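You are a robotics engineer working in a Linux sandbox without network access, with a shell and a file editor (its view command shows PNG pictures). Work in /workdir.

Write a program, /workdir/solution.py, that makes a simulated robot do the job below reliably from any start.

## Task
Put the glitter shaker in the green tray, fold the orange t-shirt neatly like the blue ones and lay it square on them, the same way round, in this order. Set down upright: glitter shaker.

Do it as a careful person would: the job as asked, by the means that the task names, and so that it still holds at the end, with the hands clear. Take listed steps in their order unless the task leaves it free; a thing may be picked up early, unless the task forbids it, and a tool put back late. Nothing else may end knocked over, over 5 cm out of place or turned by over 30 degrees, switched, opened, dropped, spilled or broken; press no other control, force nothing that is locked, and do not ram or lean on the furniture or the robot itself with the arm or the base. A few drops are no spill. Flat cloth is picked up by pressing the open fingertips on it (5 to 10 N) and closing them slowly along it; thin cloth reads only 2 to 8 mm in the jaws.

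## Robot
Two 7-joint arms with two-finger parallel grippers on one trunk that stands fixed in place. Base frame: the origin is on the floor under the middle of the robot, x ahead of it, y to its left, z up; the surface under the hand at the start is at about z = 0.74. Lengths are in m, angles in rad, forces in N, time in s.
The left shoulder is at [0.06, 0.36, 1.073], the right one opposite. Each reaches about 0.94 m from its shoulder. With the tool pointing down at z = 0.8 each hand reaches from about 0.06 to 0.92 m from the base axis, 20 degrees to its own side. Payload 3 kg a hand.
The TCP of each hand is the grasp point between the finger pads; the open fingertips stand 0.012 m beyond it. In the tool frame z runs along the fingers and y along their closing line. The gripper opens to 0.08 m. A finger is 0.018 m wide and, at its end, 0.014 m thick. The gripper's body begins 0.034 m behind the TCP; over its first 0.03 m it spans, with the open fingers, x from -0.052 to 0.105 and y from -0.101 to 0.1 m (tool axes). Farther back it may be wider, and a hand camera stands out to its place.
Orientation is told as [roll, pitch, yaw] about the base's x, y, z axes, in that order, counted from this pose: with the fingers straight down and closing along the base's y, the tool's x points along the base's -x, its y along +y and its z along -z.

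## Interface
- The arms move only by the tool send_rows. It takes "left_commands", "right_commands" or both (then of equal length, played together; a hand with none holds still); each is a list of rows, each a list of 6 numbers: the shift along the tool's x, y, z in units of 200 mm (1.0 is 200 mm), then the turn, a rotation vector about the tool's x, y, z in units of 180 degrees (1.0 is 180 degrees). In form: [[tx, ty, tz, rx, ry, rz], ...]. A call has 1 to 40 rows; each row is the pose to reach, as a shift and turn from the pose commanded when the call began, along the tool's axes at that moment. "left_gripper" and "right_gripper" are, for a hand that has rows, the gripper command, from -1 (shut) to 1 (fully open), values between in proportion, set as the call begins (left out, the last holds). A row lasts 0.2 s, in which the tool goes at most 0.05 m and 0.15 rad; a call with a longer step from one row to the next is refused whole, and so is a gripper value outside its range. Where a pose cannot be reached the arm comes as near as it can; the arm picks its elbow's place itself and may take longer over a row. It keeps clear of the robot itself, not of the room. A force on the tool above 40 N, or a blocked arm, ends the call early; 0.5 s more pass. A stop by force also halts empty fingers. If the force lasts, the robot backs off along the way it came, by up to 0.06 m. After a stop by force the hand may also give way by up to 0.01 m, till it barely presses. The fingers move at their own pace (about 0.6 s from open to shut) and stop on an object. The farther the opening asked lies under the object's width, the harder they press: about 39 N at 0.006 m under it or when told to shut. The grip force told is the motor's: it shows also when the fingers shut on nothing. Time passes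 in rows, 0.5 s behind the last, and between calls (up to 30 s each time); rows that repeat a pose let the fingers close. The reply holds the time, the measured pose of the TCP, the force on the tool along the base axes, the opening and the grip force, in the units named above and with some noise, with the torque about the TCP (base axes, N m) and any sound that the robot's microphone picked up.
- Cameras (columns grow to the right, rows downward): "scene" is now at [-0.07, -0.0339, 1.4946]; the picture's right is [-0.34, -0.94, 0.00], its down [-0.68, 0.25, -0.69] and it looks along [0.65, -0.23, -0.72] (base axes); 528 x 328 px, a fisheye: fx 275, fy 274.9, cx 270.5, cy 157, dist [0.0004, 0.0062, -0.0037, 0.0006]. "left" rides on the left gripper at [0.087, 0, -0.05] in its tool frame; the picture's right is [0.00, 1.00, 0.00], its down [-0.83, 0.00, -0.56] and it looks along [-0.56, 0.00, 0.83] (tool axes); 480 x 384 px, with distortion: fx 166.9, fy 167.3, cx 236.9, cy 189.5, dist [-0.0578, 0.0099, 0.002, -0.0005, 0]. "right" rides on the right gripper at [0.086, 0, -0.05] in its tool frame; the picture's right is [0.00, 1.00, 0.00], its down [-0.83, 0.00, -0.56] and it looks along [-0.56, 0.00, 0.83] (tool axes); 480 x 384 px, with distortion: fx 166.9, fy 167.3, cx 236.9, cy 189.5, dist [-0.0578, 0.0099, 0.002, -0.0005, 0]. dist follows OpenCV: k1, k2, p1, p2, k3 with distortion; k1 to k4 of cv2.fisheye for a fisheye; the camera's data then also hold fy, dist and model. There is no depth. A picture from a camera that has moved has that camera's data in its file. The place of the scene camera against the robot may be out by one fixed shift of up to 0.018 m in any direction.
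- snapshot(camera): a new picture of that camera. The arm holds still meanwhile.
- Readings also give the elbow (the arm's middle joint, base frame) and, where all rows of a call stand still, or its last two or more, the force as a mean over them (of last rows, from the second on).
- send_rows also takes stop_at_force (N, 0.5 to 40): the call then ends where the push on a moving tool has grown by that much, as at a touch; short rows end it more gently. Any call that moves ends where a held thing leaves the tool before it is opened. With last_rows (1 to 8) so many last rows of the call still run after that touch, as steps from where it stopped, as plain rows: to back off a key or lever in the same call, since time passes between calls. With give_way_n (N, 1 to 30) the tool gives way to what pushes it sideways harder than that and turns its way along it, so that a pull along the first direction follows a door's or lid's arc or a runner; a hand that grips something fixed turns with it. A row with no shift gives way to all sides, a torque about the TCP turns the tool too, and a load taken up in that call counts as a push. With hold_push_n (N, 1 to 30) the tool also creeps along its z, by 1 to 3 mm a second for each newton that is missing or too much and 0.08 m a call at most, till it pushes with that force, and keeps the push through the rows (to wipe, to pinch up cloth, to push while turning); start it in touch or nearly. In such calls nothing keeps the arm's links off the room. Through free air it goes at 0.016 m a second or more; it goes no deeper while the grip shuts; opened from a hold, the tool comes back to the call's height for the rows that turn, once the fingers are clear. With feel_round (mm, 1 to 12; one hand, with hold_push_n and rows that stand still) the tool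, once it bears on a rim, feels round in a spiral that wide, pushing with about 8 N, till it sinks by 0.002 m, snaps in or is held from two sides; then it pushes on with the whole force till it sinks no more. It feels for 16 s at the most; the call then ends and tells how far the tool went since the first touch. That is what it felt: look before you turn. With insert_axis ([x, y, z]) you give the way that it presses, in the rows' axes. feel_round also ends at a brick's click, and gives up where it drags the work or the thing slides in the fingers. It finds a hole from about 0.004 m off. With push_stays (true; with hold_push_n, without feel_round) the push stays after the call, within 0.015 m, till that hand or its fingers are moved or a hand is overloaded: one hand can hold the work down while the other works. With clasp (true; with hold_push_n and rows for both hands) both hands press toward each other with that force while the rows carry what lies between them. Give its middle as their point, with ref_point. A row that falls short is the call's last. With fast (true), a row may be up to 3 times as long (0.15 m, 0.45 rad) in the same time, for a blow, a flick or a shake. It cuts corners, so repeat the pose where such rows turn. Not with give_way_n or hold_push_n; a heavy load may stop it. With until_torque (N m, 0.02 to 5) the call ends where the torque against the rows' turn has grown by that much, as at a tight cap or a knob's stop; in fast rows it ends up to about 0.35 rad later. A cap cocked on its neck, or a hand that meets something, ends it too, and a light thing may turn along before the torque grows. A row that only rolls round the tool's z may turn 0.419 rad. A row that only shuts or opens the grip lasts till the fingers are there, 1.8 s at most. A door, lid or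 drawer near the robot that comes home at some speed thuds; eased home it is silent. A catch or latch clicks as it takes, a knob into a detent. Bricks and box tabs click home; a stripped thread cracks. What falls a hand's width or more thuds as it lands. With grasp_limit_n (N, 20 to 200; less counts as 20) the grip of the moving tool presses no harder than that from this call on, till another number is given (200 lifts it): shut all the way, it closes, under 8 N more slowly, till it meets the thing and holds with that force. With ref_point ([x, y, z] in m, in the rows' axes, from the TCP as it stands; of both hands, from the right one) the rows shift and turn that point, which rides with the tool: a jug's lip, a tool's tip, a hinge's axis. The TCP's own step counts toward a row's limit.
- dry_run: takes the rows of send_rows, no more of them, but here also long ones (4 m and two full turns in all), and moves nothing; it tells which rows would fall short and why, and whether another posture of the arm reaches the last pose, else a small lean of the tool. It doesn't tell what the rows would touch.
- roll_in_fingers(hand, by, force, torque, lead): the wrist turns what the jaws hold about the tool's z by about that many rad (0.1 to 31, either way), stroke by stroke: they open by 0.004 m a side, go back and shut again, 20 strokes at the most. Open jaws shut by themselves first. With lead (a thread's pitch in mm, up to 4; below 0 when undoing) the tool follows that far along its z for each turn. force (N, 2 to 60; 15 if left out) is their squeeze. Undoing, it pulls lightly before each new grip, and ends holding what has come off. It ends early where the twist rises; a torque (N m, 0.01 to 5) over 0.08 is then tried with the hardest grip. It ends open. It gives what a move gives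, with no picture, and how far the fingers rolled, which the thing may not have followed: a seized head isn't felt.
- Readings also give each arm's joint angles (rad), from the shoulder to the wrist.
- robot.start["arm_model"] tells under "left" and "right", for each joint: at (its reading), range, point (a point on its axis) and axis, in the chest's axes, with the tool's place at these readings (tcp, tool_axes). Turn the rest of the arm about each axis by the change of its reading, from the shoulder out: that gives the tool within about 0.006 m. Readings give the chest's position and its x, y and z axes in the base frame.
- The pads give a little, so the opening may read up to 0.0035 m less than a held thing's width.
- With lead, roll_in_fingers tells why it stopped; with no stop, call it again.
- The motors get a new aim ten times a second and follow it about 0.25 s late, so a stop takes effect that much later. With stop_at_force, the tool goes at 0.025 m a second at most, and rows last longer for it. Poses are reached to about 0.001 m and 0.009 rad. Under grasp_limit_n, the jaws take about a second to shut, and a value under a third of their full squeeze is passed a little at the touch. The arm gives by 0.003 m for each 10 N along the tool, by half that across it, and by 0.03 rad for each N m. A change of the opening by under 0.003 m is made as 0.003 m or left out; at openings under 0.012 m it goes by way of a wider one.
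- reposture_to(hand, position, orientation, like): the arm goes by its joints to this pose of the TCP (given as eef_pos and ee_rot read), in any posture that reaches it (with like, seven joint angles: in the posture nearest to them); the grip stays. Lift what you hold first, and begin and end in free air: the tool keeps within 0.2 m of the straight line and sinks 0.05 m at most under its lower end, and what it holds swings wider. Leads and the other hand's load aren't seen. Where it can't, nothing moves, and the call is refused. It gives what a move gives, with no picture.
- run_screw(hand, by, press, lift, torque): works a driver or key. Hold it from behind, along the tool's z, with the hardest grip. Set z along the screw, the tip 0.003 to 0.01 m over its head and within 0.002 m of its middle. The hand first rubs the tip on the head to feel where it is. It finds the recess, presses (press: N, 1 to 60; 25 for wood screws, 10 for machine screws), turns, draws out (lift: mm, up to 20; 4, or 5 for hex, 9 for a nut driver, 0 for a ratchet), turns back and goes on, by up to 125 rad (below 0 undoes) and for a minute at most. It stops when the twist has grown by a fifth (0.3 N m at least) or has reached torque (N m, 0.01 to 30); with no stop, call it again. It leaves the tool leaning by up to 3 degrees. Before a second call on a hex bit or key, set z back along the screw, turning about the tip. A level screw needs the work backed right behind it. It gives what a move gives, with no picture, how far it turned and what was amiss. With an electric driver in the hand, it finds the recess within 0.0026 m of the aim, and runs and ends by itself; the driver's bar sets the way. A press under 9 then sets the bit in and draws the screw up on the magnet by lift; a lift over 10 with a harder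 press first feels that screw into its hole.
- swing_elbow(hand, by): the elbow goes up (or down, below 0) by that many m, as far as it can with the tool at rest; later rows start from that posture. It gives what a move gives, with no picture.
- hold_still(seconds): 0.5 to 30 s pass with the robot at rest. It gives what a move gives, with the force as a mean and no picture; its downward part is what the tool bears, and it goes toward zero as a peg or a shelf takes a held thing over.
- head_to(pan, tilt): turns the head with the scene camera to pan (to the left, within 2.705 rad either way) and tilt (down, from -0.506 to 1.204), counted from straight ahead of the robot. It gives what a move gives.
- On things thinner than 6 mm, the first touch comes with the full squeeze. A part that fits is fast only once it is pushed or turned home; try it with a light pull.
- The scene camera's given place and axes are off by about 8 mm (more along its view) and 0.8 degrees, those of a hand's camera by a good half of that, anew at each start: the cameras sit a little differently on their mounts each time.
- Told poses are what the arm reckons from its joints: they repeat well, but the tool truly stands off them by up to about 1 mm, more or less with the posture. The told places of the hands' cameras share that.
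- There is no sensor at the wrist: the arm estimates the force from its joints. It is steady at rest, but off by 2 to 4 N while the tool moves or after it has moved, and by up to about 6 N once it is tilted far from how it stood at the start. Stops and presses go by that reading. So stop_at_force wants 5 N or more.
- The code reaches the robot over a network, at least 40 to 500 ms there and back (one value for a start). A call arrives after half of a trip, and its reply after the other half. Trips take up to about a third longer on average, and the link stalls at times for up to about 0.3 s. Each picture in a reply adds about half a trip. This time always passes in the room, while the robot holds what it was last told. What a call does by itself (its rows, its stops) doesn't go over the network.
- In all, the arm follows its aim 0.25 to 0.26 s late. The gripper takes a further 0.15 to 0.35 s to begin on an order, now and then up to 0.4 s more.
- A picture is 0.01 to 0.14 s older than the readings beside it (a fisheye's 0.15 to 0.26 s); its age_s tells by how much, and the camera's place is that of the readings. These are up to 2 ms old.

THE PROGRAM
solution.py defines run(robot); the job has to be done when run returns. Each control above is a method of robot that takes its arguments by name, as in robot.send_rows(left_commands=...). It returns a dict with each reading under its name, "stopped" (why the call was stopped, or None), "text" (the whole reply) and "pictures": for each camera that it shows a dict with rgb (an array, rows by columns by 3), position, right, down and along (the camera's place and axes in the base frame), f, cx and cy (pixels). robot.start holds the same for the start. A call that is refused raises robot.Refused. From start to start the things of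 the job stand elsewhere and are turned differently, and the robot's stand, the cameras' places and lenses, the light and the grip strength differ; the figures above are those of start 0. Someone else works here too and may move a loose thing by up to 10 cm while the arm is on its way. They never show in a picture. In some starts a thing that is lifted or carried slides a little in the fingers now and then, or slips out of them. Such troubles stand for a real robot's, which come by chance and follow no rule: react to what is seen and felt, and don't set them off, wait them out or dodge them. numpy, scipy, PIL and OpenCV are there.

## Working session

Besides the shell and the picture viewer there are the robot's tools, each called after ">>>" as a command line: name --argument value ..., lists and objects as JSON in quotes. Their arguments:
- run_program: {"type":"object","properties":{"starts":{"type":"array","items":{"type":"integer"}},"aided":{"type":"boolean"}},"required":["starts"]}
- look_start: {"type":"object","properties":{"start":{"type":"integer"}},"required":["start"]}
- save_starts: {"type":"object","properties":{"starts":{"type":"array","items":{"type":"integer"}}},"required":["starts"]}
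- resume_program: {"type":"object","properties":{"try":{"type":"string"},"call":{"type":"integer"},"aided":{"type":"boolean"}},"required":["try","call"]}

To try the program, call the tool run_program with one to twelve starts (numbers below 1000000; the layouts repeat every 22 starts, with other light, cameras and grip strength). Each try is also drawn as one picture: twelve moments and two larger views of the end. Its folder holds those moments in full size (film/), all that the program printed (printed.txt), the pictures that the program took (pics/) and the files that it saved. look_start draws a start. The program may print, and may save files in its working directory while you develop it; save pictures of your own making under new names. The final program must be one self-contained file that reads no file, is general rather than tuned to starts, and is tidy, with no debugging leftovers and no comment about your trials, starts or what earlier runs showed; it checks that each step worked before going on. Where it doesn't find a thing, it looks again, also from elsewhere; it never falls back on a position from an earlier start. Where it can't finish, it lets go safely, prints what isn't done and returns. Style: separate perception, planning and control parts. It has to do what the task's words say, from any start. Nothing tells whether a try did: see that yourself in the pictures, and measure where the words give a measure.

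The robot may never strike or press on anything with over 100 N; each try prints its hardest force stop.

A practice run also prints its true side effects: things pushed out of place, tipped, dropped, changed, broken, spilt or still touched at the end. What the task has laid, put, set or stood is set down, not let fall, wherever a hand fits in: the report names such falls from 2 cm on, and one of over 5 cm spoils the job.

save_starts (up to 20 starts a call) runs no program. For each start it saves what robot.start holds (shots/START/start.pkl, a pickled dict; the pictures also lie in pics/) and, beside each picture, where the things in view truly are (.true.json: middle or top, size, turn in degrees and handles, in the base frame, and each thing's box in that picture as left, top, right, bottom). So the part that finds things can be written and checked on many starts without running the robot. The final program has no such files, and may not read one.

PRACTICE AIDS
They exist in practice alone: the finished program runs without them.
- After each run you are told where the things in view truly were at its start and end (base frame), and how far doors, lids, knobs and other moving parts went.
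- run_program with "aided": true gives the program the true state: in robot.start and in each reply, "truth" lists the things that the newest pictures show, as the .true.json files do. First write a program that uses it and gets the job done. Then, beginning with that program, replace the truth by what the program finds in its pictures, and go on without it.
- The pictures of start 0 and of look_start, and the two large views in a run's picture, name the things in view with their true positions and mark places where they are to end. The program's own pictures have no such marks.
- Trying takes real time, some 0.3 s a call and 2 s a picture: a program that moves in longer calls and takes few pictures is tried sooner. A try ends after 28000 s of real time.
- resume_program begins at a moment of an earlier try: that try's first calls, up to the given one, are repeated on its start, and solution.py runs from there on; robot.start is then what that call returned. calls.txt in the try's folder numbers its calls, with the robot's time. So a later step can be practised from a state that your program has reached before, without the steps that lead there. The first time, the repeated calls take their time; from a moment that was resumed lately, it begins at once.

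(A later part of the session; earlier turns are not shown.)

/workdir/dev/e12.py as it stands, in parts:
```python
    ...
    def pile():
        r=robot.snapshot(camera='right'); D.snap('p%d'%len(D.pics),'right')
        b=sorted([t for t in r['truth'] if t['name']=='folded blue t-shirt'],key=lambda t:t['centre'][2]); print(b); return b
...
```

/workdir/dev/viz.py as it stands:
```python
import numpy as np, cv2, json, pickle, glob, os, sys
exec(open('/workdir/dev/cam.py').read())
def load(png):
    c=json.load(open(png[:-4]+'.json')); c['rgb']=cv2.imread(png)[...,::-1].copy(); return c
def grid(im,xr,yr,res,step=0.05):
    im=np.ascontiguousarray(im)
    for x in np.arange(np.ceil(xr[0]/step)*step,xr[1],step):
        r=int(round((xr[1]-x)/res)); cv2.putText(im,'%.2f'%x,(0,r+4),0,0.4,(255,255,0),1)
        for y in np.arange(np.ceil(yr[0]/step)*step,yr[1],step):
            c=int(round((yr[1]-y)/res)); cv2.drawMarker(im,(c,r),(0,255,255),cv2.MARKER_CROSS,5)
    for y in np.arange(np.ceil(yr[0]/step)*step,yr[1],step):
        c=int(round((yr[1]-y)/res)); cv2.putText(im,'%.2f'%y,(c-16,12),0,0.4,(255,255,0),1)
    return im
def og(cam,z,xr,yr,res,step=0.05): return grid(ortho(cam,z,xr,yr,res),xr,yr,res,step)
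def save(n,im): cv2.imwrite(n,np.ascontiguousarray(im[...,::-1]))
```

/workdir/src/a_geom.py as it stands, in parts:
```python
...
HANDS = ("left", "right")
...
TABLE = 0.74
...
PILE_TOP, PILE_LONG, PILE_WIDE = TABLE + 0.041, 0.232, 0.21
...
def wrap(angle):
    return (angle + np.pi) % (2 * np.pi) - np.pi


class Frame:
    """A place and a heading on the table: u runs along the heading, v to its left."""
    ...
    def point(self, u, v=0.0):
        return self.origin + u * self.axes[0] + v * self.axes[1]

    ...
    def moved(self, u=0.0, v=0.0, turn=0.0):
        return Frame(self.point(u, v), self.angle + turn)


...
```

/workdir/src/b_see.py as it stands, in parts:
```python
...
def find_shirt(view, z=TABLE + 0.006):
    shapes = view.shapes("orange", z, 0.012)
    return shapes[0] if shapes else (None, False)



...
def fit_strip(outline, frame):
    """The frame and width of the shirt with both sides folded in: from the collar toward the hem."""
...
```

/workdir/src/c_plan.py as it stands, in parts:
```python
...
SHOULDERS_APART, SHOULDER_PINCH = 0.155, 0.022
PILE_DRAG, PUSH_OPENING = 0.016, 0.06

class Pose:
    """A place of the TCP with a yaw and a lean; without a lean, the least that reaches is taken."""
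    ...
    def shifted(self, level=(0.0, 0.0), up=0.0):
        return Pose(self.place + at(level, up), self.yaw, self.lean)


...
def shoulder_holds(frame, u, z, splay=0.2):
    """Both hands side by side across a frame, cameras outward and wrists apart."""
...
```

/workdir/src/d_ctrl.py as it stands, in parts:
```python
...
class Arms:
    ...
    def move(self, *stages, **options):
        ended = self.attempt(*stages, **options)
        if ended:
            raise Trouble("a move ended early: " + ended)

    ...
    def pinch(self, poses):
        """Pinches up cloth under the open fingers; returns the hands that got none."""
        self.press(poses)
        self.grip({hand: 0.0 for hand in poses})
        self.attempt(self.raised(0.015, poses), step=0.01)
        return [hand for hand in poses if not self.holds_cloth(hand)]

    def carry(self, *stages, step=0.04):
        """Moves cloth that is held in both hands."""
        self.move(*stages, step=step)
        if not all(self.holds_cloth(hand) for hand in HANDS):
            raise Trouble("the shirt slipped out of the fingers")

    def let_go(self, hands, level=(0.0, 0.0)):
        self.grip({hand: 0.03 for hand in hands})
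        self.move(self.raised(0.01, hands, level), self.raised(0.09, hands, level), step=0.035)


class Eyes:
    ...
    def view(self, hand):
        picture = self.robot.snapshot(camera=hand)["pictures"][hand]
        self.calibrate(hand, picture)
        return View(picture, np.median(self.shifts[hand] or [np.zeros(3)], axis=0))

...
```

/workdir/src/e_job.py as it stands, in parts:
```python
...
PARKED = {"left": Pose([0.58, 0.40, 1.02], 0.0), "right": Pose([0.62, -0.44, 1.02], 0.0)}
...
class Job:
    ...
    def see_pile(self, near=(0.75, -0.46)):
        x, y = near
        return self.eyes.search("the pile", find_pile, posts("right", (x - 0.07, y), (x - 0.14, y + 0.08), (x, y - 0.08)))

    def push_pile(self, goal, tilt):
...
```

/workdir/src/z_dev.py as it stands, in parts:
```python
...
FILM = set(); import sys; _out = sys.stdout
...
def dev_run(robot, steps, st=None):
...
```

```bash
cd /workdir; cat src/d_ctrl.py
```

```text
# ---------------------------------------------------------------- control

class Arms:
    """Moves the hands through poses, and keeps the pose last commanded and the last readings."""

    def __init__(self, robot):
        self.robot = robot
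        self.reading = robot.start
        self.pose = {}
        for hand in HANDS:
            self.adopt(hand)

    def adopt(self, hand):
        axes = tool_axes(self.reading, hand)
        fingers = axes[:, 2]
        lean = way(bearing(fingers)) * np.arctan2(length(fingers[:2]), -fingers[2])
        level = Rotation.from_rotvec([-lean[1], lean[0], 0.0]).as_matrix() @ axes
        usual = -1.2 if hand == "left" else 1.2
        self.pose[hand] = Pose(self.reading[hand + "_eef_pos"], usual + wrap(bearing(-level[:, 0]) - usual), lean)

    def width(self, hand):
        return self.reading[hand + "_grip_width"]

    def rows(self, hand, path):
        start = self.pose[hand]
        back = attitude(start.yaw, start.lean).T
        return [np.r_[back @ (pose.place - start.place) / 0.2,
                      Rotation.from_matrix(back @ attitude(pose.yaw, pose.lean)).as_rotvec() / np.pi].tolist()
                for pose in path]

    def play(self, paths, grip=None, **options):
        """Sends the paths; returns why they ended early, or None."""
        while next(iter(paths.values())):
            call = {hand + "_commands": self.rows(hand, path[:40]) for hand, path in paths.items()}
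            for hand, opening in (grip or {}).items():
                call[hand + "_gripper"] = float(np.clip(2 * opening / OPEN - 1, -1, 1))
            self.reading = self.robot.send_rows(**call, **options)
            if self.reading["stopped"] or "approached as far" in self.reading["text"]:
                for hand in paths:
                    self.adopt(hand)
                return str(self.reading["stopped"] or "") or self.go_on(paths, **options)
            self.pose.update({hand: path[:40][-1] for hand, path in paths.items()})
            paths = {hand: path[40:] for hand, path in paths.items()}
        return None

    def go_on(self, paths, **options):
        """Plays the rest of paths of which a row fell short, unless that was by much."""
        off = np.max([[length(pose.place - self.pose[hand].place) for pose in path] for hand, path in paths.items()], 0)
        nearest = int(np.argmin(off[:40]))
        if off[nearest] > 0.025:
            return "out of reach"
        rest = [dict(zip(paths, poses)) for poses in zip(*paths.values())][nearest + 2:]
        return self.attempt(*rest, **options) if rest else None

    def trace(self, stages, step, hands):
        now = {hand: self.pose[hand] for hand in HANDS if hand in hands or any(hand in stage for stage in stages)}
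        paths = {hand: [] for hand in now}
        for stage in stages:
            goal = {hand: stage.get(hand, now[hand]) for hand in now}
            goal = {hand: Pose(g.place, g.yaw, lean_for(hand, g.place) if g.lean is None else g.lean)
                    for hand, g in goal.items()}
            count = max(max(length(goal[hand].place - a.place) / stage.get("step", step),
                            np.hypot(goal[hand].yaw - a.yaw, length(goal[hand].lean - a.lean)) / 0.135)
                        for hand, a in now.items())
            for hand, a in now.items():
                b = goal[hand]
                for s in np.linspace(0, 1, int(count) + 2)[1:]:
                    paths[hand].append(Pose(a.place + s * (b.place - a.place), a.yaw + s * (b.yaw - a.yaw),
                                            a.lean + s * (b.lean - a.lean)))
                paths[hand] += [b] * stage.get("hold", 0)
            now = goal
        return paths

    def attempt(self, *stages, step=0.047, grip=None, **options):
        return self.play(self.trace(stages, step, grip or {}), grip, **options)

    def move(self, *stages, **options):
        ended = self.attempt(*stages, **options)
        if ended:
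            raise Trouble("a move ended early: " + ended)

    def grip(self, openings, **options):
        return self.play({hand: [self.pose[hand]] for hand in openings}, openings, **options)

    def raised(self, by, hands=HANDS, level=(0.0, 0.0)):
        return {hand: self.pose[hand].shifted(level, by) for hand in hands}

    def press(self, poses):
        """Sets fingertips on cloth, and trims their height till the arm gives as it does under some 7 N."""
        self.move({hand: pose.shifted(up=0.012) for hand, pose in poses.items()}, dict(poses, step=0.006), step=0.035)
        for _ in range(3):
            give = {hand: self.reading[hand + "_eef_pos"][2] - self.pose[hand].place[2] for hand in poses}
            trim = {hand: self.pose[hand].shifted(up=np.clip(by - 0.0022, -0.002, 0.004))
                    for hand, by in give.items() if abs(by - 0.0022) > 0.0009}
            if not trim:
                break
            self.move(trim)

    def holds_cloth(self, hand):
        return 0.0014 < self.width(hand) < 0.02

    def pinch(self, poses):
        """Pinches up cloth under the open fingers; returns the hands that got none."""
        self.press(poses)
        self.grip({hand: 0.0 for hand in poses})
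        self.attempt(self.raised(0.015, poses), step=0.01)
        return [hand for hand in poses if not self.holds_cloth(hand)]

    def carry(self, *stages, step=0.04):
        """Moves cloth that is held in both hands."""
        self.move(*stages, step=step)
        if not all(self.holds_cloth(hand) for hand in HANDS):
            raise Trouble("the shirt slipped out of the fingers")

    def let_go(self, hands, level=(0.0, 0.0)):
        self.grip({hand: 0.03 for hand in hands})
        self.move(self.raised(0.01, hands, level), self.raised(0.09, hands, level), step=0.035)


class Eyes:
    """Takes pictures with the hand cameras, each corrected for how it sits on its mount."""

    def __init__(self, robot, arms):
        self.robot, self.arms = robot, arms
        self.shifts = {hand: [] for hand in HANDS}
        for hand in HANDS:
            self.calibrate(hand, robot.start["pictures"].get(hand))

    def calibrate(self, hand, picture):
        if picture and self.arms.width(hand) > OPEN - 0.001 and len(self.shifts[hand]) < 5:
            shift = camera_shift(picture)
            if shift is not None:
                self.shifts[hand].append(shift)

    def view(self, hand):
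        picture = self.robot.snapshot(camera=hand)["pictures"][hand]
        self.calibrate(hand, picture)
        return View(picture, np.median(self.shifts[hand] or [np.zeros(3)], axis=0))

    def search(self, what, find, places):
        """Looks from one pose after the other till find has an answer."""
        for hand, pose in places:
            if pose is not None:
                self.arms.move({hand: pose})
            found = find(self.view(hand))
            if found is not None:
                return found
        raise Trouble("cannot find " + what)
```

```bash
cd /workdir; cat src/b_see.py; cat dev/lg.sh dev/sum.sh dev/b.sh; cat dev/multi.py dev/pick.py; cat dev/ed.py; ls dev runs | head -80
```

```text
# ---------------------------------------------------------------- perception

# The middle between the open finger pads, in the axes of a hand camera that sits true on its mount.
PADS_MIDDLE = np.array([0.0, 0.0422, 0.0937])
PADS_APART = 0.092


class View:
    """One picture of a hand camera, with shapes read off it as outlines on a level plane."""

    def __init__(self, picture, shift=(0.0, 0.0, 0.0)):
        self.rgb = picture["rgb"]
        self.axes = np.array([picture[k] for k in ("right", "down", "along")], float)
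        self.shift = np.array(shift, float)
        self.eye = np.array(picture["position"], float) + self.shift @ self.axes
        self.lens = np.array([[picture["f"], 0, picture["cx"]], [0, picture["fy"], picture["cy"]], [0, 0, 1.0]])
        self.dist = np.array(picture["dist"], float)
        rows, columns = self.rgb.shape[:2]
        self.pixels = np.stack(np.meshgrid(np.arange(columns), np.arange(rows)), -1).astype(float)
        self.pad_row = int(self.image_of([PADS_MIDDLE - self.shift])[0, 1]) - 25
        self.colour = self.balanced()

    def image_of(self, seen):
        points = np.asarray(seen, float).reshape(-1, 1, 3)
        return cv2.projectPoints(points, np.zeros(3), np.zeros(3), self.lens, self.dist)[0].reshape(-1, 2)

    def project(self, points):
        return self.image_of((np.asarray(points, float) - self.eye) @ self.axes.T)

    def sights(self, pixels):
        flat = cv2.undistortPoints(np.asarray(pixels, float).reshape(-1, 1, 2), self.lens, self.dist).reshape(-1, 2)
        return np.c_[flat, np.ones(len(flat))]

    def on_plane(self, pixels, z):
        rays = self.sights(pixels) @ self.axes
        return self.eye[:2] + rays[:, :2] * ((z - self.eye[2]) / np.minimum(rays[:, 2], -1e-3))[:, None]

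    def balanced(self):
        """The picture in units of the table top's colour, which is the brightest wide grey in it."""
        image = cv2.GaussianBlur(self.rgb.astype(np.float32), (0, 0), 0.7)
        sample = image[:self.pad_row:3, ::3].reshape(-1, 3)
        grey = sample[np.ptp(sample, axis=1) < 0.3 * sample.max(1)]
        if len(grey) < 50:
            return image / image.mean()
        light = grey.sum(1)
        return image / np.median(grey[light >= np.percentile(light, 70)], axis=0)

    def score(self, name):
        """Above zero where a pixel has the named colour."""
        r, g, b = np.moveaxis(self.colour, -1, 0)
        total = r + g + b + 0.1
        if name == "orange":
            return np.minimum((r - b) / total - 0.16, (r - g) / total - 0.10)
        if name == "blue":
            return np.minimum((b - r) / total - 0.11, (b - g) / total - 0.04)
        if name == "green":
            return np.minimum((g - r) / total - 0.17, (g - b) / total - 0.10)
        return np.minimum.reduce([(g - b) / total - 0.065, (r - g) / total + 0.01, 0.11 - (r - g) / total])

    def shapes(self, name, z, least):
        """Outlines of the patches of a colour, largest first, each with whether it is seen whole."""
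        score = cv2.resize(self.score(name)[:self.pad_row], None, fx=2, fy=2, interpolation=cv2.INTER_LINEAR)
        mask = cv2.morphologyEx((score > 0).astype(np.uint8), cv2.MORPH_OPEN, np.ones((5, 5), np.uint8))
        found = []
        for contour in cv2.findContours(mask, cv2.RETR_EXTERNAL, cv2.CHAIN_APPROX_NONE)[0]:
            contour = contour.reshape(-1, 2)
            outline = self.on_plane(contour / 2.0 - 0.25, z)
            if len(contour) > 12 and np.abs(outline).max() < 2.5 and area(outline) > least:
                whole = contour.min() > 1 and (contour.max(0) < np.array(mask.shape[::-1]) - 2).all()
                found.append((resample(outline), bool(whole)))
        return sorted(found, key=lambda shape: -area(shape[0]))

    def sample(self, points):
        pixels = self.project(points.reshape(-1, 3)).reshape(*points.shape[:-1], 2).astype(np.float32)
        values = cv2.remap(self.colour, pixels[..., 0], pixels[..., 1], cv2.INTER_LINEAR)
        seen = (pixels > 0).all(-1) & (pixels[..., 0] < self.rgb.shape[1] - 1) & (pixels[..., 1] < self.pad_row)
        return values, seen


def camera_shift(picture):
    """How far a hand camera sits off its told place, from where it shows the open finger pads."""
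    view = View(picture)
    light = cv2.GaussianBlur(view.rgb.max(2).astype(np.float32), (0, 0), 0.8)
    across = np.array([PADS_APART / 2, 0.0, 0.0])
    pads = []
    for u, v in view.image_of([PADS_MIDDLE - across, PADS_MIDDLE + across]).round().astype(int):
        patch = light[v - 40:v + 41, u - 36:u + 37]
        black = np.percentile(patch, 5)
        mask = (patch < black + max(10.0, 0.28 * (np.median(patch) - black))).astype(np.uint8)
        mask = cv2.morphologyEx(mask, cv2.MORPH_CLOSE, np.ones((3, 3), np.uint8))
        mask = cv2.morphologyEx(mask, cv2.MORPH_OPEN, cv2.getStructuringElement(cv2.MORPH_ELLIPSE, (7, 7)))
        count, _, stats, centres = cv2.connectedComponentsWithStats(mask)
        if count < 2:
            return None
        k = 1 + np.argmax(stats[1:, cv2.CC_STAT_AREA])
        if not 600 < stats[k, cv2.CC_STAT_AREA] < 1450 or stats[k, cv2.CC_STAT_HEIGHT] > 50:
            return None
        pads.append(centres[k] + [u - 36, v - 40])
    first, second = view.sights(pads)
    return PADS_MIDDLE - (first + second) / 2 * PADS_APART / (second[0] - first[0])


def table_edge(views):
    """The table's near edge as x = slope * y + offset: where the dark floor ends."""
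    found = []
    xs = np.arange(0.40, 0.72, 0.002)
    for view in views:
        ys = view.eye[1] + np.arange(-0.25, 0.25, 0.01)
        grid = np.stack([*np.meshgrid(xs, ys), np.full((len(ys), len(xs)), TABLE)], -1)
        values, seen = view.sample(grid)
        light = values.min(-1)
        for y, row, known in zip(ys, light, seen):
            rise = np.where(known[8:] & known[:-8], np.log((row[8:] + 0.05) / (row[:-8] + 0.05)), 0.0)
            strong = np.flatnonzero(rise > 0.45)
            if len(strong):
                span = slice(strong[0], strong[0] + 14)
                found.append((y, xs[span][np.argmax(np.diff(row[span]))] + 0.001))
    if len(found) < 20:
        return None
    y, x = np.array(found).T
    return fit_line(y, x, 0.002)


def find_tray(view):
    for outline, whole in view.shapes("green", TRAY_RIM - 0.005, 0.006):
        centre, size, angle = cv2.minAreaRect(outline.astype(np.float32))
        if whole and 0.09 < min(size) and max(size) < 0.15:
            return Frame(centre, np.radians(angle))
    return None


def find_shaker(view, edge, floor=TABLE):
    """The foot of the standing shaker, from the gold of the side that faces the camera."""
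    prints = [outline for name in ("blue", "orange") for outline, _ in view.shapes(name, TABLE + 0.02, 0.01)]
    for outline, whole in view.shapes("gold", floor + 0.002, 0.0002):
        spokes = outline - view.eye[:2]
        ahead = bearing(spokes.mean(0))
        sides = wrap(np.arctan2(spokes[:, 1], spokes[:, 0]) - ahead)
        distance = np.linalg.norm(spokes, axis=1).min() + SHAKER_RADIUS
        foot = view.eye[:2] + distance * way(ahead + (sides.min() + sides.max()) / 2)
        wide = 2 * distance * np.sin(np.ptp(sides) / 2)
        on_table = edge + 0.01 < foot[0] < edge + 0.55 and -0.75 < foot[1] < 0.62
        if whole and on_table and 0.026 < wide < 0.048 and all(gap(foot, other) > -0.02 for other in prints):
            return foot
    return None


def find_pile(view):
    """The top shirt of the pile, headed toward its collar, which lies away from the robot."""
    for outline, whole in view.shapes("blue", PILE_TOP - 0.006, 0.03):
        if whole:
            frame, long, _ = square_up(outline)
            return Frame(frame.point((PILE_LONG - long) / 2), frame.angle)
    return None


def square_up(outline, near=0.0):
    """The frame, length and width of the rectangle that the sides of a folded shirt follow."""
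    angle = np.radians(cv2.minAreaRect(outline.astype(np.float32))[2])
    frame = Frame(middle(outline), near + wrap(4 * (angle - near)) / 4)
    for _ in range(3):
        points = frame.local(outline)
        half = np.abs(points).max(0)
        offsets, turns = np.zeros((2, 2)), []
        for k in (0, 1):
            for j, side in enumerate((-1, 1)):
                edge = points[(side * points[:, k] > 0.5 * half[k]) & (np.abs(points[:, 1 - k]) < 0.7 * half[1 - k])]
                slope, offsets[k, j] = fit_line(edge[:, 1 - k], edge[:, k], 0.003)
                if (k, side) != (0, 1):
                    turns.append(slope if k else -slope)
        frame = Frame(frame.world(offsets.mean(1)), frame.angle + np.mean(turns))
    return (frame, *np.ptp(offsets, axis=1))


def find_shirt(view, z=TABLE + 0.006):
    shapes = view.shapes("orange", z, 0.012)
    return shapes[0] if shapes else (None, False)



def long_side(points, side, first, last):
    """Slope and offset of one straight side of a shape that is given in a frame running along it."""
    edge = points[(side * points[:, 1] > 0.03) & (first < points[:, 0]) & (points[:, 0] < last)]
    if len(edge) < 10:
        raise Trouble("the shirt does not lie as it should")
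    return fit_line(edge[:, 0], edge[:, 1], 0.003)


def short_end(points):
    """Where a shape that is given in a frame running along it begins."""
    end = points[(np.abs(points[:, 1]) < 0.065) & (points[:, 0] < 0.15)]
    if len(end) < 10:
        raise Trouble("the shirt does not lie as it should")
    return np.median(end[:, 0])


def fit_half_folded(outline, frame):
    """The frame of the shirt with its near side folded in: from the hem, half a strip's width off the crease."""
    for _ in range(2):
        points = frame.local(outline)
        slope = long_side(points, -1, 0.03, 0.23)[0]
        crease = long_side(points, 1, 0.03, 0.42) @ [0.22, 1.0]
        frame = frame.moved(short_end(points), crease - 0.22 * slope - STRIP_WIDE / 2, np.arctan(slope))
    return frame


def fit_strip(outline, frame):
    """The frame and width of the shirt with both sides folded in: from the collar toward the hem."""
    for _ in range(3):
        points = frame.local(outline)
        left, right = (long_side(points, side, 0.05, 0.25) for side in (1, -1))
        slope, offset = (left + right) / 2
        frame = frame.moved(short_end(points), offset, np.arctan(slope))
    return frame, (left - right) @ [0.08, 1.0]
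# lg.sh run start from-tag : short log
awk -v t="== $3" 'index($0,t)==1{p=1} p' /workdir/runs/$1_start$2/log.txt | grep -v 'stops so far' | sed -e 's/ | folded[^|]*//g' -e 's/ | small t[^|]*//' -e 's/; the commanded pose now.*//' | if [ -z "$5" ]; then sed -e 's/\(PIC [a-z0-9]*\).*/\1/'; else cat; fi | cut -c1-${W:-200} | head -${4:-60}
# sum.sh run starts... 
r=$1; shift
for s in "$@"; do echo "-- $s $(grep -c 'passed its limit' /workdir/runs/${r}_start$s/log.txt) stops"; grep -E '^(strip|pile|FAIL|bundle|note)' /workdir/runs/${r}_start$s/log.txt | sed -E 's/([0-9]\.[0-9]{3})[0-9]+/\1/g' | cut -c1-140; done
cd /workdir; cat src/a_geom.py src/b_see.py src/c_plan.py src/d_ctrl.py src/e_job.py src/z_dev.py dev/$1.py > solution.py; python3 -m pyflakes solution.py 2>/dev/null | head; python3 -c "exec(open('solution.py').read())"; date
exec(open('/workdir/dev/viz.py').read())
# usage: multi.py run starts name z x0 x1 y0 y1 res cols  (z=raw for plain pictures)
run,starts,names=sys.argv[1],sys.argv[2],sys.argv[3]
dirs=sorted(glob.glob('/workdir/runs/%s_start*'%run),key=lambda d:int(d.split('start')[-1])) if starts=='all' else ['/workdir/runs/%s_start%s'%(run,s) for s in starts.split(',')]
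ims=[]
for R in dirs:
  try: P=pickle.load(open(R+'/pics.pkl','rb'))
  except Exception: P={}
  for n in names.split(','):
    if sys.argv[4]=='raw':
        sc=float(sys.argv[5]); cols=int(sys.argv[6])
        if n in P:
            im=P[n]['rgb']
            if P[n]['model']=='fisheye': im=im[20:260,115:415]
        else: im=np.zeros((384,480,3),np.uint8)
        im=cv2.resize(im,(int(480*sc),int(384*sc)),interpolation=cv2.INTER_AREA if sc<1 else cv2.INTER_CUBIC)
    else:
        z=float(sys.argv[4]); xr=tuple(map(float,sys.argv[5:7])); yr=tuple(map(float,sys.argv[7:9])); res=float(sys.argv[9]); cols=int(sys.argv[10])
        if n in P:
            im=og(P[n],z,xr,yr,res,0.05 if res<0.0011 else 0.1); t=P[n].get('truth')
            if t:
                for l,p in zip('ABCDN',t['own_corners']+[t['neck']]):
                    c=(int((yr[1]-p[1])/res),int((xr[1]-p[0])/res)); cv2.circle(im,c,3,(0,0,255),1); cv2.putText(im,l,(c[0]+6,c[1]),0,0.45,(0,0,255),1)
        else: im=None
    if im is not None: cv2.putText(im,R.split('start')[-1]+' '+n,(36,30),0,0.55,(255,255,255),2)
    ims.append(im)
ref=[i for i in ims if i is not None][0]; ims=[np.zeros_like(ref) if i is None else i for i in ims]
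while len(ims)%cols: ims.append(np.zeros_like(ref))
save('/workdir/tmp/b.png',np.vstack([np.hstack(ims[i:i+cols]) for i in range(0,len(ims),cols)]))
import sys,pickle,cv2,numpy as np,glob
ims=[]
for it in sys.argv[1].split(','):
    r,n=it.split(':'); R=glob.glob('/workdir/runs/'+(r if '_' in r else r+'_*'))[0]; P=pickle.load(open(R+'/pics.pkl','rb'))
    im=P[n]['rgb'][...,::-1]
    if P[n]['model']=='fisheye': im=cv2.resize(im[20:260,115:415],(480,384),interpolation=cv2.INTER_CUBIC)
    sc=float(sys.argv[3]) if len(sys.argv)>3 else 1
    im=cv2.resize(im,None,fx=sc,fy=sc,interpolation=cv2.INTER_CUBIC); cv2.putText(im,it,(5,18),0,0.6,(0,255,255),2); ims.append(im)
cols=int(sys.argv[2])
while len(ims)%cols: ims.append(np.zeros_like(ims[0]))
cv2.imwrite('/workdir/tmp/a.png',np.vstack([np.hstack(ims[i:i+cols]) for i in range(0,len(ims),cols)]))
def sub(path, old, new, n=1):
    path='/workdir/src/'+path+'.py'; s=open(path).read(); assert s.count(old)>=1, (path, old); open(path,'w').write(s.replace(old,new) if n==0 else s.replace(old,new,n))
def redef(path, name, new):
    """replace a whole top-level function or method"""
    import re
    path='/workdir/src/'+path+'.py'; s=open(path).read()
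    m=re.search(r'^( *)def %s\(.*?\n(?=\n*(?:\1(?:def |class |@|[A-Za-z#])| {0,3}[A-Za-z#])|\n*\Z)'%name, s, re.S|re.M)
    assert m, name
    open(path,'w').write(s[:m.start()]+(new.strip('\n')+'\n' if new.strip() else '')+(s[m.end():] if new.strip() else s[m.end():].lstrip('\n')))
dev:
b.sh
base.py
cam.py
dbg.py
e1.py
e10.py
e11.py
e12.py
e13.py
e14.py
e15.py
e16.py
e17.py
e18.py
e19.py
e2.py
e20.py
e21.py
e22.py
e23.py
e24.py
e25.py
e26.py
e27.py
e28.py
e29.py
e3.py
e30.py
e4.py
e5.py
e6.py
e7.py
e8.py
e9.py
ed.py
kin.py
lg.sh
mk.sh
multi.py
ov.py
pick.py
plans.py
sheet.py
show.sh
sum.sh
t1.py
t2.py
t3.py
t4.py
util.py
viz.py

runs:
002_start1
004_start0
005_start0
006_start0
007_start0
008_start0
009_start0
010_start0
011_start0
012_start0
013_start0
014_start0
015_start0
016_start0
016_start1
016_start2
017_start0
018_start0
019_start0
020_start0
021_start0
022_start0
023_start0
024_start0
025_start0
026_start0
```

```bash
cd /workdir; ls runs | tail -30; python3 dev/multi.py 044 all e0l 0.746 0.48 0.98 -0.35 0.35 0.002 4 && echo ok; bash dev/sum.sh 044 0 1 2 3 4 5 9 10 14
```

```text
040_start0
040_start2
040_start3
040_start4
040_start5
040_start7
041_start0
041_start1
041_start10
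041_start2
041_start4
041_start9
042_start0
043_start0
043_start1
043_start2
043_start3
043_start4
043_start5
043_start7
043_start9
044_start0
044_start1
044_start10
044_start14
044_start2
044_start3
044_start4
044_start5
044_start9
ok
-- 0 0 stops
strip [0.647 0.230] -88.792 0.235
strip [0.598 0.207 ] -45.371 0.247
pile [ 0.716 -0.494] -2.451 goal [ 0.644 -0.311] 17.223 is [ 0.663 -0.305] 22.142
-- 1 0 stops
strip [0.630 0.245] -88.973 0.184
strip [0.581 0.239] -40.592 0.186
pile [ 0.696 -0.366] 6.296 goal [ 0.662 -0.290] 17.195 is [ 0.672 -0.287] 20.757
-- 2 0 stops
strip [0.632 0.252] -93.456 0.173
strip [0.585 0.241] -40.971 0.175
pile [ 0.714 -0.384] 7.281 goal [ 0.661 -0.292] 17.203 is [ 0.681 -0.285] 21.589
-- 3 0 stops
strip [0.662 0.241] -96.940 0.202
strip [0.590 0.178] -43.152 0.202
pile [ 0.805 -0.463] -4.075 goal [ 0.685   -0.269] 18.301 is [ 0.743 -0.253] 12.860
pile [ 0.805 -0.463] -4.075 goal [ 0.625 -0.178] 18.537 is [ 0.639 -0.163] 12.986
-- 4 0 stops
FAIL c Trouble('a move ended early: out of reach')
-- 5 3 stops
FAIL e Trouble('a move ended early: stopped in row 4 (left hand): the force on the tool passed its limit at 40 N (the readings are from afte
-- 9 0 stops
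strip [0.651 0.161] -95.135 0.208
strip [0.636 0.057 ] -41.725 0.216
pile [ 0.766 -0.550] 26.922 goal [ 0.647 -0.312] 17.340 is [ 0.664 -0.310] 10.851
pile [ 0.766 -0.550] 26.922 goal [ 0.634  -0.294] 5.046 is [ 0.657 -0.292] 9.911
-- 10 0 stops
strip [0.663 0.184] -95.622 0.205
strip [0.589  0.083] -42.054 0.210
pile [ 0.798 -0.514] 1.765 goal [ 0.647 -0.317] 18.960 is [ 0.707 -0.293] -6.266
pile [ 0.798 -0.514] 1.765 goal [ 0.623 -0.226] -38.218 is [ 0.697 -0.268] -21.438
pile [ 0.798 -0.514] 1.765 goal [ 0.563 -0.139] 23.540 is [ 0.659 -0.063] -25.077
-- 14 0 stops
strip [0.651 0.221] -91.786 0.169
strip [0.636 0.121] -40.912 0.170
pile [ 0.779 -0.506] 0.084 goal [ 0.678 -0.273] 17.262 is [ 0.713 -0.269] 21.103
```

View /workdir/tmp/b.png

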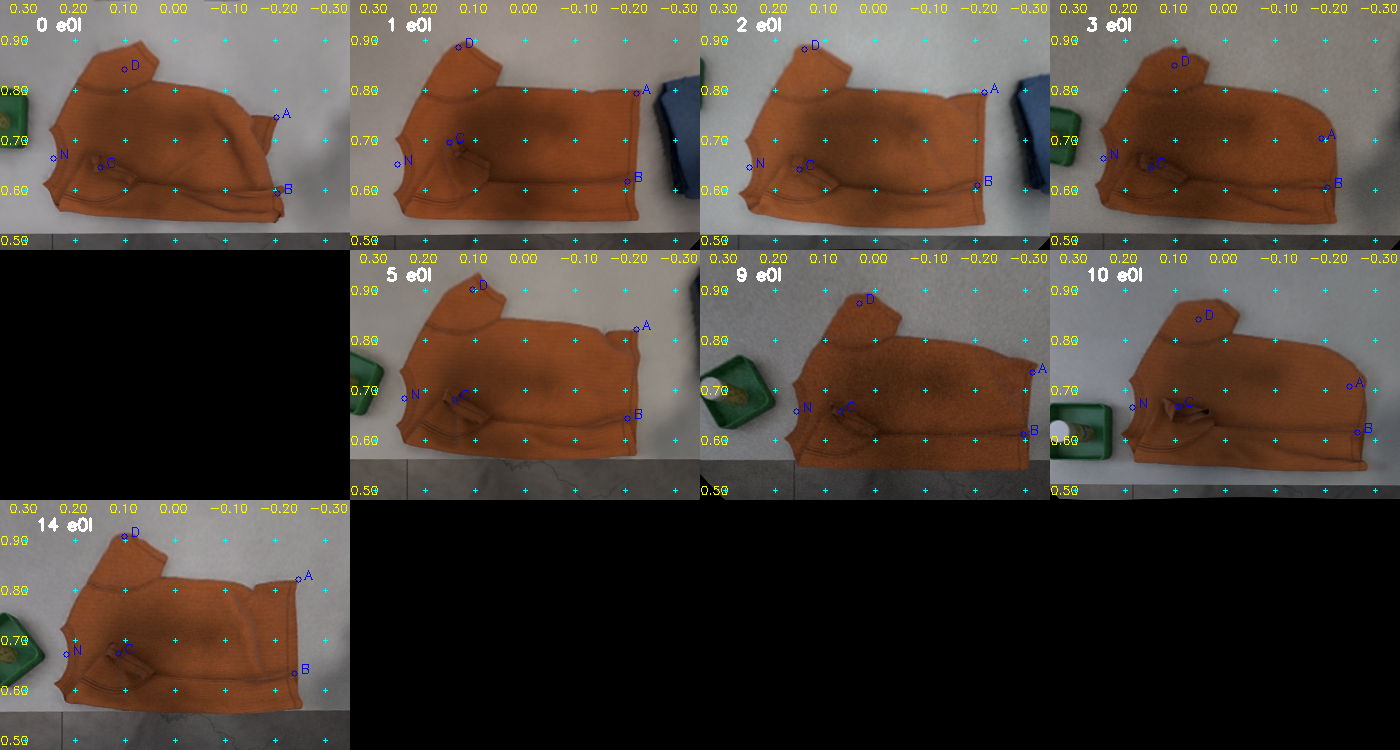

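```bash
cd /workdir; grep -l -i "pile" dev/e*.py | tr '\n' ' '; for s in 0 1 2 4 9 10; do grep -E '^pile' runs/041_start$s/log.txt | sed -E 's/([0-9]\.[0-9]{3})[0-9]+/\1/g'; done; for s in 0 1 2 3 4 5 7 9; do grep -E '^pile' runs/043_start$s/log.txt | sed -E 's/([0-9]\.[0-9]{3})[0-9]+/\1/g'; done; cat dev/plans.py; ls runs/041_start0; W=170 bash dev/lg.sh 044 10 g 14
```

```text
dev/e12.py dev/e23.py dev/e25.py pile [ 0.716  -0.493] -2.469 goal [ 0.652 -0.319 ] 25.816 is [ 0.653 -0.320] 29.439
pile [ 0.696 -0.366] 6.323 goal [ 0.674 -0.287] 23.421 is [ 0.672 -0.288] 24.172
pile [ 0.714 -0.385] 7.221 goal [ 0.677 -0.290] 25.787 is [ 0.679 -0.290] 27.634
pile [ 0.766 -0.550] 26.808 goal [ 0.647 -0.329] 26.056 is [ 0.656 -0.330] 30.535
pile [ 0.799 -0.514] 1.767 goal [ 0.657 -0.316] 26.354 is [ 0.801 -0.514] 1.391
pile [ 0.716 -0.493] -2.422 goal [ 0.645 -0.325] 17.221 is [ 0.664 -0.321] 19.412
pile [ 0.696 -0.366] 6.212 goal [ 0.669 -0.297] 17.193 is [ 0.679 -0.292] 18.198
pile [ 0.714 -0.385] 7.171 goal [ 0.668 -0.299] 17.200 is [ 0.685 -0.291] 18.763
pile [ 0.768 -0.452] 29.188 goal [ 0.649 -0.321] 17.237 is [ 0.682 -0.310] 24.239
pile [ 0.715 -0.448] -2.081 goal [ 0.661 -0.306] 17.205 is [ 0.679 -0.302] 18.775
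pile [ 0.766 -0.550] 26.957 goal [ 0.648 -0.326] 17.336 is [ 0.659 -0.325] 24.251
exec(''.join(open('/workdir/src/%s.py'%n).read() for n in ('a_geom','b_see','c_plan')))
L=[(1,.509,(.697,-.363,8),(.696,.459)),(2,.559,(.715,-.383,8),(.816,.404)),(3,.559,(.81,-.46,-3),(.706,.353)),(4,.559,(.77,-.452,29),(.773,.347)),(5,.559,(.832,-.44,4),(.716,.352)),(8,.559,(.677,-.481,12),(.737,.363)),(9,.559,(.768,-.55,27),(.691,.269)),(9,.509,(.768,-.55,27),(.691,.269)),(10,.509,(.75,-.5,0),(.616,.283)),(10,.559,(.75,-.5,0),(.616,.283)),(13,.559,(.748,-.5,-12),(.758,.342)),(17,.559,(.757,-.425,-14),(.652,.351)),(18,.559,(.684,-.468,-6),(.743,.315)),(19,.559,(.737,-.477,-23),(.773,.348)),(21,.559,(.786,-.478,-1),(.818,.237))]
for s,e,p,t in L:
    sh=folding_place(e,Frame(t,0.2)); st=strip_stop(sh.moved(SHIRT_LONG,0,-np.pi),e,np.array(t)); P=Frame(p,np.radians(p[2])); G=pile_stop(P,st,e)
    c=box(G,PILE_LONG,PILE_WIDE); shift,turn,side,off=push_twist(P,G)
    print(s,e,'neck',sh.point(SHIRT_LONG).round(3),'->',st.origin.round(3),'pile',G.origin.round(3),round(np.degrees(G.angle)),'reach %.3f gap %.3f overhang %.3f'%(reach('left',G.point(0.075,0.084)),-st.local(c)[:,1].max()-STRIP_WIDE/2,e-c[:,0].min()),shift.round(2),'off %.3f'%off)
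calls.txt
film
film.png
log.txt
pics
pics.pkl
printed.txt
solution.py
states.pkl
== g call 83 real 553
  84 t152 n10 l[0.5792, 0.4005, 1.0201] F[-1.1, -0.1, -0.3] w0.05
  85 t154 n6 r[0.6802, -0.4609, 1.03] F[1.0, -2.0, 1.2] w0.0601
  86 PIC g0r
  87 t158 n14 r[0.819, -0.6618, 0.8141] F[0.3, -2.7, 1.0] w0.0601
  88 t160 n6 r[0.8188, -0.6619, 0.7644] F[0.7, -1.6, 2.0] w0.0601
  89 t165 n18 r[0.7023, -0.4251, 0.7676] F[1.9, -7.1, 10.0] w0.0602
  90 t166 n4 r[0.7098, -0.4525, 0.8712] F[1.2, -2.9, -1.4] w0.0601
  91 t170 n15 r[0.5774, -0.3188, 1.0292] F[1.1, -1.2, 0.1] w0.0601
  92 PIC g1r
pile [ 0.79891008 -0.51473994] 1.765712821013632 goal [ 0.64789889 -0.31734961] 18.960272510407 is [ 0.70729982 -0.29367948] -6.2666321876795905
  93 t173 n13 r[0.7562, -0.4473, 0.8124] F[-0.1, -1.2, -0.6] w0.0601
  94 t176 n6 r[0.7568, -0.4472, 0.7621] F[1.9, -1.1, 2.2] w0.0601
  95 t179 n10 r[0.6015, -0.3591, 0.7624] F[0.7, -2.2, 0.3] w0.0601
```

```bash
cd /workdir; cat dev/mk.sh dev/t2.py dev/t3.py | cut -c1-220; grep '^==' runs/044_start1/log.txt; python3 - <<'E'
import json,glob,os
for s in range(22):
    f=glob.glob('shots/%d/pics/*scene*.true.json'%s)
    if not f: continue
    t=json.load(open(f[0])); t=t if isinstance(t,list) else t.get('things',t)
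    d={x['name']:x for x in t}
    print(s,[(k[:6],d[k]['centre'][:2],d[k].get('yaw')) for k in ('small tray','folded blue t-shirt') if k in d])
E
```

```text
cd /workdir; cat dev/base.py dev/dbg.py dev/util.py dev/$1.py > solution.py; python3 -c "import ast;ast.parse(open('solution.py').read())"
def run(robot):
    def test(job):
        A=job.arms; h='left'; home=A.pose[h]
        def check(name):
            A.attempt({h:home.shifted(up=0.012)},step=0.01)
            r=A.robot.snapshot(camera=h); t=[t for t in r['truth'] if t['name']=='glitter shaker'][0]
            print('CHECK',name,t['centre'],t.get('tilt'))
            stuck=t['centre'][2]>0.776
            A.attempt({h:home},step=0.004)
            return stuck
        A.attempt({h:home.shifted(up=-0.009)},step=0.002); A.attempt({h:home.shifted((0,-0.005),-0.009)},step=0.002)
        if not check('down9 side'): return
        A.attempt({h:home.shifted(up=-0.009)},step=0.002); A.attempt({h:Pose(home.place+[0,0,-0.009],home.yaw+0.3,home.lean)},step=0.002)
        if not check('down9 twist'): return
        A.attempt({h:home.shifted(up=-0.015)},step=0.002)
        if not check('down15'): return
        A.grip({h:0.0},grasp_limit_n=25); A.grip({h:0.058},grasp_limit_n=200)
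        if not check('regrip'): return
        A.grip({h:0.0}); A.grip({h:0.058})
        if not check('regrip hard'): return
    dev_run(robot, [('a',test)], dict(job={},shifts={h:[] for h in HANDS},pose={h:(lambda p:(p.place,p.yaw,p.lean))(Arms(robot).pose[h]) for h in HANDS}))
def run(robot):
    H=[0.034,0.026,0.050][START%3]
    rng=np.random.default_rng(START)
    def test(job):
        A=job.arms; h='right'; res=[]
        def tr():
            r=A.robot.r.snapshot(camera=h); return [t for t in r['truth'] if t['name']=='glitter shaker'][0]
        A.move(PARKED); t=tr(); A.move({h:Pose(at(t['centre'],0.86),0.0)})
        for k in range(14):
            g=Pose(at(np.array(t['centre'][:2])+rng.uniform(-0.003,0.003,2),TABLE+H),rng.uniform(-0.4,0.4))
            A.move({h:g.shifted(up=0.012)},{h:g},step=0.03,grip={h:0.06})
            A.grip({h:0.0},grasp_limit_n=25); w=A.width(h)
            A.move({h:g.shifted(up=0.02)},{h:g.shifted(up=0.004)},step=0.02)
            A.attempt({h:g.shifted(up=-0.004)},step=0.004,stop_at_force=5); w2=A.width(h)
            A.grip({h:0.052},grasp_limit_n=200)
            A.move({h:g.shifted(up=0.012)},step=0.02)
            t=tr(); stuck=t['centre'][2]>0.772; n=0
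            while t['centre'][2]>0.772 and n<3:
                n+=1
                A.attempt({h:g.shifted(up=-0.009)},step=0.004); A.attempt({h:Pose(g.place-[0,0,0.009],g.yaw+0.3*(-1)**n)},{h:g.shifted(up=0.012)},step=0.01); t=tr()
            res.append('%d/%.1f'%(n,w2*1000))
            if t['tilt']>10: res.append('tipped'); break
        print('RES',H,*res)
    dev_run(robot, [('a',test)])
== a call 1 real 1
== b call 4 real 4
== c call 46 real 59
== d call 66 real 299
== e call 78 real 459
== f call 89 real 540
== g call 100 real 573
0 [('small ', [0.74, 0.353], -93.0)]
1 [('small ', [0.696, 0.459], -90.0), ('folded', [0.711, -0.364], -85.0)]
2 [('small ', [0.816, 0.404], -93.0), ('folded', [0.728, -0.383], -84.0)]
3 [('small ', [0.706, 0.353], -100.0), ('folded', [0.81, -0.46], -93.0)]
4 [('small ', [0.773, 0.347], -77.0), ('folded', [0.782, -0.453], -64.0)]
5 [('small ', [0.716, 0.352], -115.0), ('folded', [0.844, -0.445], -89.0)]
6 [('small ', [0.736, 0.392], -91.0)]
7 [('small ', [0.749, 0.37], -69.0), ('folded', [0.724, -0.455], -94.0)]
8 [('small ', [0.737, 0.363], -104.0), ('folded', [0.691, -0.48], -81.0)]
9 [('small ', [0.691, 0.269], -60.0), ('folded', [0.768, -0.55], -63.0)]
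10 [('small ', [0.616, 0.283], -90.0)]
11 [('small ', [0.789, 0.354], -108.0), ('folded', [0.69, -0.475], -84.0)]
12 [('small ', [0.719, 0.327], -82.0), ('folded', [0.778, -0.477], -99.0)]
13 [('small ', [0.758, 0.342], -78.0), ('folded', [0.756, -0.514], -105.0)]
14 [('small ', [0.68, 0.333], -52.0), ('folded', [0.78, -0.501], -89.0)]
15 [('small ', [0.793, 0.328], -62.0)]
16 [('small ', [0.792, 0.428], -126.0)]
17 [('small ', [0.652, 0.351], -92.0), ('folded', [0.764, -0.438], -106.0)]
18 [('small ', [0.743, 0.315], -118.0), ('folded', [0.693, -0.482], -99.0)]
19 [('small ', [0.773, 0.348], -77.0), ('folded', [0.743, -0.485], -115.0)]
20 [('small ', [0.761, 0.285], -55.0)]
21 [('small ', [0.818, 0.237], -81.0), ('folded', [0.796, -0.488], -94.0)]
```

```bash
cd /workdir; cat > dev/rs.sh <<'E'
# rs.sh RUN_START TAG exp : build with state embedded as ST
cd /workdir; python3 - "$1" "$2" <<'P'
import sys,pickle,base64
st=pickle.load(open('/workdir/runs/%s/states.pkl'%sys.argv[1],'rb'))[sys.argv[2]]
open('/workdir/tmp/st.py','w').write('import base64\nST=pickle.loads(base64.b64decode(%r))\n'%base64.b64encode(pickle.dumps(st)))
print('call',st['call'])
P
cat src/a_geom.py src/b_see.py src/c_plan.py src/d_ctrl.py src/e_job.py src/z_dev.py tmp/st.py dev/$3.py > solution.py; python3 -c "exec(open('solution.py').read())"; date
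E
cat > dev/t5.py <<'E'
def turn_over(job):
    A=job.arms; y=0.12; e=job.edge; F=Frame([e,y],0.0); R=0.84-e
    rise=[shoulder_holds(job.strip, SHOULDER_PINCH+u, TABLE+z) for u,z in ((0.0,0.08),(0.06,0.24),(0.13,0.40))]
    A.carry(*rise, shoulder_holds(Frame(job.strip.point(0.10),job.strip.angle/2),0.0,TABLE+0.49))
    A.carry(dict(shoulder_holds(F,-0.04,TABLE+0.49),hold=3,step=0.03))
    A.carry(dict(shoulder_holds(F,-0.04,TABLE+R+0.01),step=0.03), shoulder_holds(F,0.03,TABLE+R-0.015), step=0.03)
    A.carry(shoulder_holds(F,R/2,TABLE+R/2+0.02), step=0.03)
    A.carry(shoulder_holds(F,R-0.03,TABLE+0.05), shoulder_holds(F,R,TABLE+0.03), step=0.03)
    A.let_go(HANDS,(0.02,0.0))
    job.strip=Frame([0.84+SHOULDER_PINCH,y],np.pi)
    A.move({'right':Pose([0.66,-0.25,1.0],0.8)},{'left':Pose([0.72,y,1.03],0.0)})
    o=find_shirt(job.eyes.view('left'),TABLE+0.01)[0]
    job.strip,w=fit_strip(o,job.strip); print('strip',job.strip.origin,np.degrees(job.strip.angle),w)
def fetch(job):
    job.arms.move({'left':PARKED['left']})
    job.pile=job.pile_home=job.see_pile()
    job.push_pile(Frame([0.675,-0.24],0.25),0.0)
    job.pile=job.see_pile(job.pile.origin); print('pile',job.pile.origin,np.degrees(job.pile.angle))
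def middle_pinch(job):
    A=job.arms; F=job.strip.moved(0.238,0,-np.pi); F.angle=wrap(F.angle); F=Frame(F.origin,F.angle); job.mid=F
    poses=shoulder_holds(F,0.0,TABLE+0.015)
    A.move({h:poses[h].shifted(up=0.12) for h in HANDS},{h:poses[h].shifted(up=0.06) for h in HANDS},grip={h:0.055 for h in HANDS})
    print('missed',A.pinch(poses))
def lay(job):
    A=job.arms; F=job.mid; P=job.pile
    A.carry(shoulder_holds(F,0.0,TABLE+0.10),shoulder_holds(F,0.04,TABLE+0.24),dict(shoulder_holds(F,0.04,PILE_TOP+0.27),hold=2))
    def over(u,z,**m): return dict(shoulder_holds(P,u,PILE_TOP+z),**m)
    A.carry(over(0.11,0.27,hold=3))
    A.carry(over(0.11,0.235,hold=2),over(0.08,0.21),over(0.0,0.135),step=0.025)
    A.carry(over(-0.08,0.05),over(-0.108,0.022),step=0.025)
    A.let_go(HANDS,-0.015*P.axes[0])
def run(robot):
    FILM.update('mp')
    dev_run(robot,[('h','take_shoulders'),('m',turn_over),('g',fetch),('o',middle_pinch),('p',lay),('j',top_view)],ST)
E
sed -i 's/PILE_DRAG, PUSH_OPENING = 0.016, 0.06/PILE_DRAG, PUSH_OPENING = 0.016, 0.08/' src/c_plan.py; bash dev/rs.sh 044_start1 g t5
```

```text
call 100
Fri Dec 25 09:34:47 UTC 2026
```

>>> resume_program --try "044_start1" --call 100 --aided true

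```text
start 1: the program ran to its end; ended at 272 s after 48 calls; force stops 0; side effects: hs pile was pushed out of place; picture: runs/045_start1/film.png
truly, at the start (base frame, m): glitter shaker middle [0.626, -0.147, 0.766], turned 40.0 degrees; green tray top [0.696, 0.459, 0.744], turned -90.0 degrees; orange t-shirt middle [0.681, 0.139, 0.75], its own corners (two of the hem, then the upper outer ends) [[0.613, 0.23, 0.767], [0.594, 0.188, 0.742], [0.671, 0.324, 0.757], [0.665, -0.133, 0.741]], the middle of its top edge [0.654, 0.058, 0.772], 42% lying open; folded blue t-shirt middle [0.697, -0.363, 0.771], turned -82.0 degrees; folded blue t-shirt middle [0.711, -0.364, 0.75], turned -85.0 degrees; small tray middle [0.696, 0.459, 0.752], turned -90.0 degrees
truly, at the end (base frame, m): glitter shaker middle [0.692, 0.454, 0.77], turned 11.0 degrees; green tray top [0.697, 0.475, 0.744], turned -91.0 degrees; orange t-shirt middle [0.664, -0.239, 0.794], its own corners (two of the hem, then the upper outer ends) [[0.727, -0.165, 0.79], [0.747, -0.267, 0.79], [0.768, -0.244, 0.784], [0.704, -0.189, 0.799]], the middle of its top edge [0.771, -0.172, 0.782], 30% lying open; folded blue t-shirt middle [0.672, -0.24, 0.771], turned -71.0 degrees; folded blue t-shirt middle [0.685, -0.236, 0.75], turned -74.0 degrees; small tray middle [0.697, 0.475, 0.752], turned -91.0 degrees
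DONE
```

```bash
cd /workdir; W=150 bash dev/lg.sh 045 1 h 80 | grep -v '^  [0-9]* t' | tr '\n' ' ' | cut -c1-1500; grep TRUTH runs/045_start1/log.txt; python3 - <<'E'
import pickle
print(list(pickle.load(open('/workdir/runs/045_start1/pics.pkl','rb'))))
E
```

```text
== h call 0 real 331   3 PIC h0l strip [0.58154513 0.23988568] -40.562601700014305 0.18606089823816568 == m call 7 real 363   9 PIC m0s   11 PIC m1s   13 PIC m2s   15 PIC m3s   17 PIC m4s   >> left hand out of reach, approached as far as the arm can: row 1 (row 1: the arm is stretched; short by 0.004 m and 0.0 rad)   22 PIC m5s   23 PIC m6l strip [0.87972434 0.13202669] 184.81082051756195 0.16525361891570622 == g call 23 real 444   26 PIC g0r   32 PIC g1r pile [ 0.67087149 -0.24113852] 18.774975830205996 == o call 32 real 455 missed [] == p call 36 real 483   38 PIC p0s   40 PIC p1s   42 PIC p2s   44 PIC p3s == j call 46 real 547   48 PIC j0r TRUTH {'name': 'orange t-shirt', 'centre': [0.664, -0.239, 0.794], 'corners': [[0.739, -0.097, 0.784], [0.521, -0.192, 0.789], [0.584, -0.363, 0.784], TRUTH {'name': 'folded blue t-shirt', 'centre': [0.672, -0.24, 0.771], 'size': [0.215, 0.244, 0.021], 'yaw': -71.0, 'tilt': 0, 'foot_top_z': [0.761, 0 TRUTH {'name': 'folded blue t-shirt', 'centre': [0.685, -0.236, 0.75], 'size': [0.215, 0.244, 0.021], 'yaw': -74.0, 'tilt': 0, 'foot_top_z': [0.738, 0 DONE real 550 
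TRUTH {'name': 'orange t-shirt', 'centre': [0.664, -0.239, 0.794], 'corners': [[0.739, -0.097, 0.784], [0.521, -0.192, 0.789], [0.584, -0.363, 0.784], [0.816, -0.3, 0.795]], 'top_z': 0.813, 'own_corners': [[0.727, -0.165, 0.79], [0.747, -0.267, 0.79], [0.768, -0.244, 0.784], [0.704, -0.189, 0.799]], 'lies_open': 0.3, 'neck': [0.771, -0.172, 0.782]}
TRUTH {'name': 'folded blue t-shirt', 'centre': [0.672, -0.24, 0.771], 'size': [0.215, 0.244, 0.021], 'yaw': -71.0, 'tilt': 0, 'foot_top_z': [0.761, 0.781]}
TRUTH {'name': 'folded blue t-shirt', 'centre': [0.685, -0.236, 0.75], 'size': [0.215, 0.244, 0.021], 'yaw': -74.0, 'tilt': 0, 'foot_top_z': [0.738, 0.762]}
['h0l', 'm0s', 'm1s', 'm2s', 'm3s', 'm4s', 'm5s', 'm6l', 'g0r', 'g1r', 'p0s', 'p1s', 'p2s', 'p3s', 'j0r']
```

```bash
cd /workdir; python3 dev/pick.py 045_start1:h0l,045_start1:m1s,045_start1:m3s,045_start1:m6l,045_start1:p0s,045_start1:p1s,045_start1:p2s,045_start1:p3s,045_start1:j0r 3 1.0 && echo ok
```

```text
ok
```

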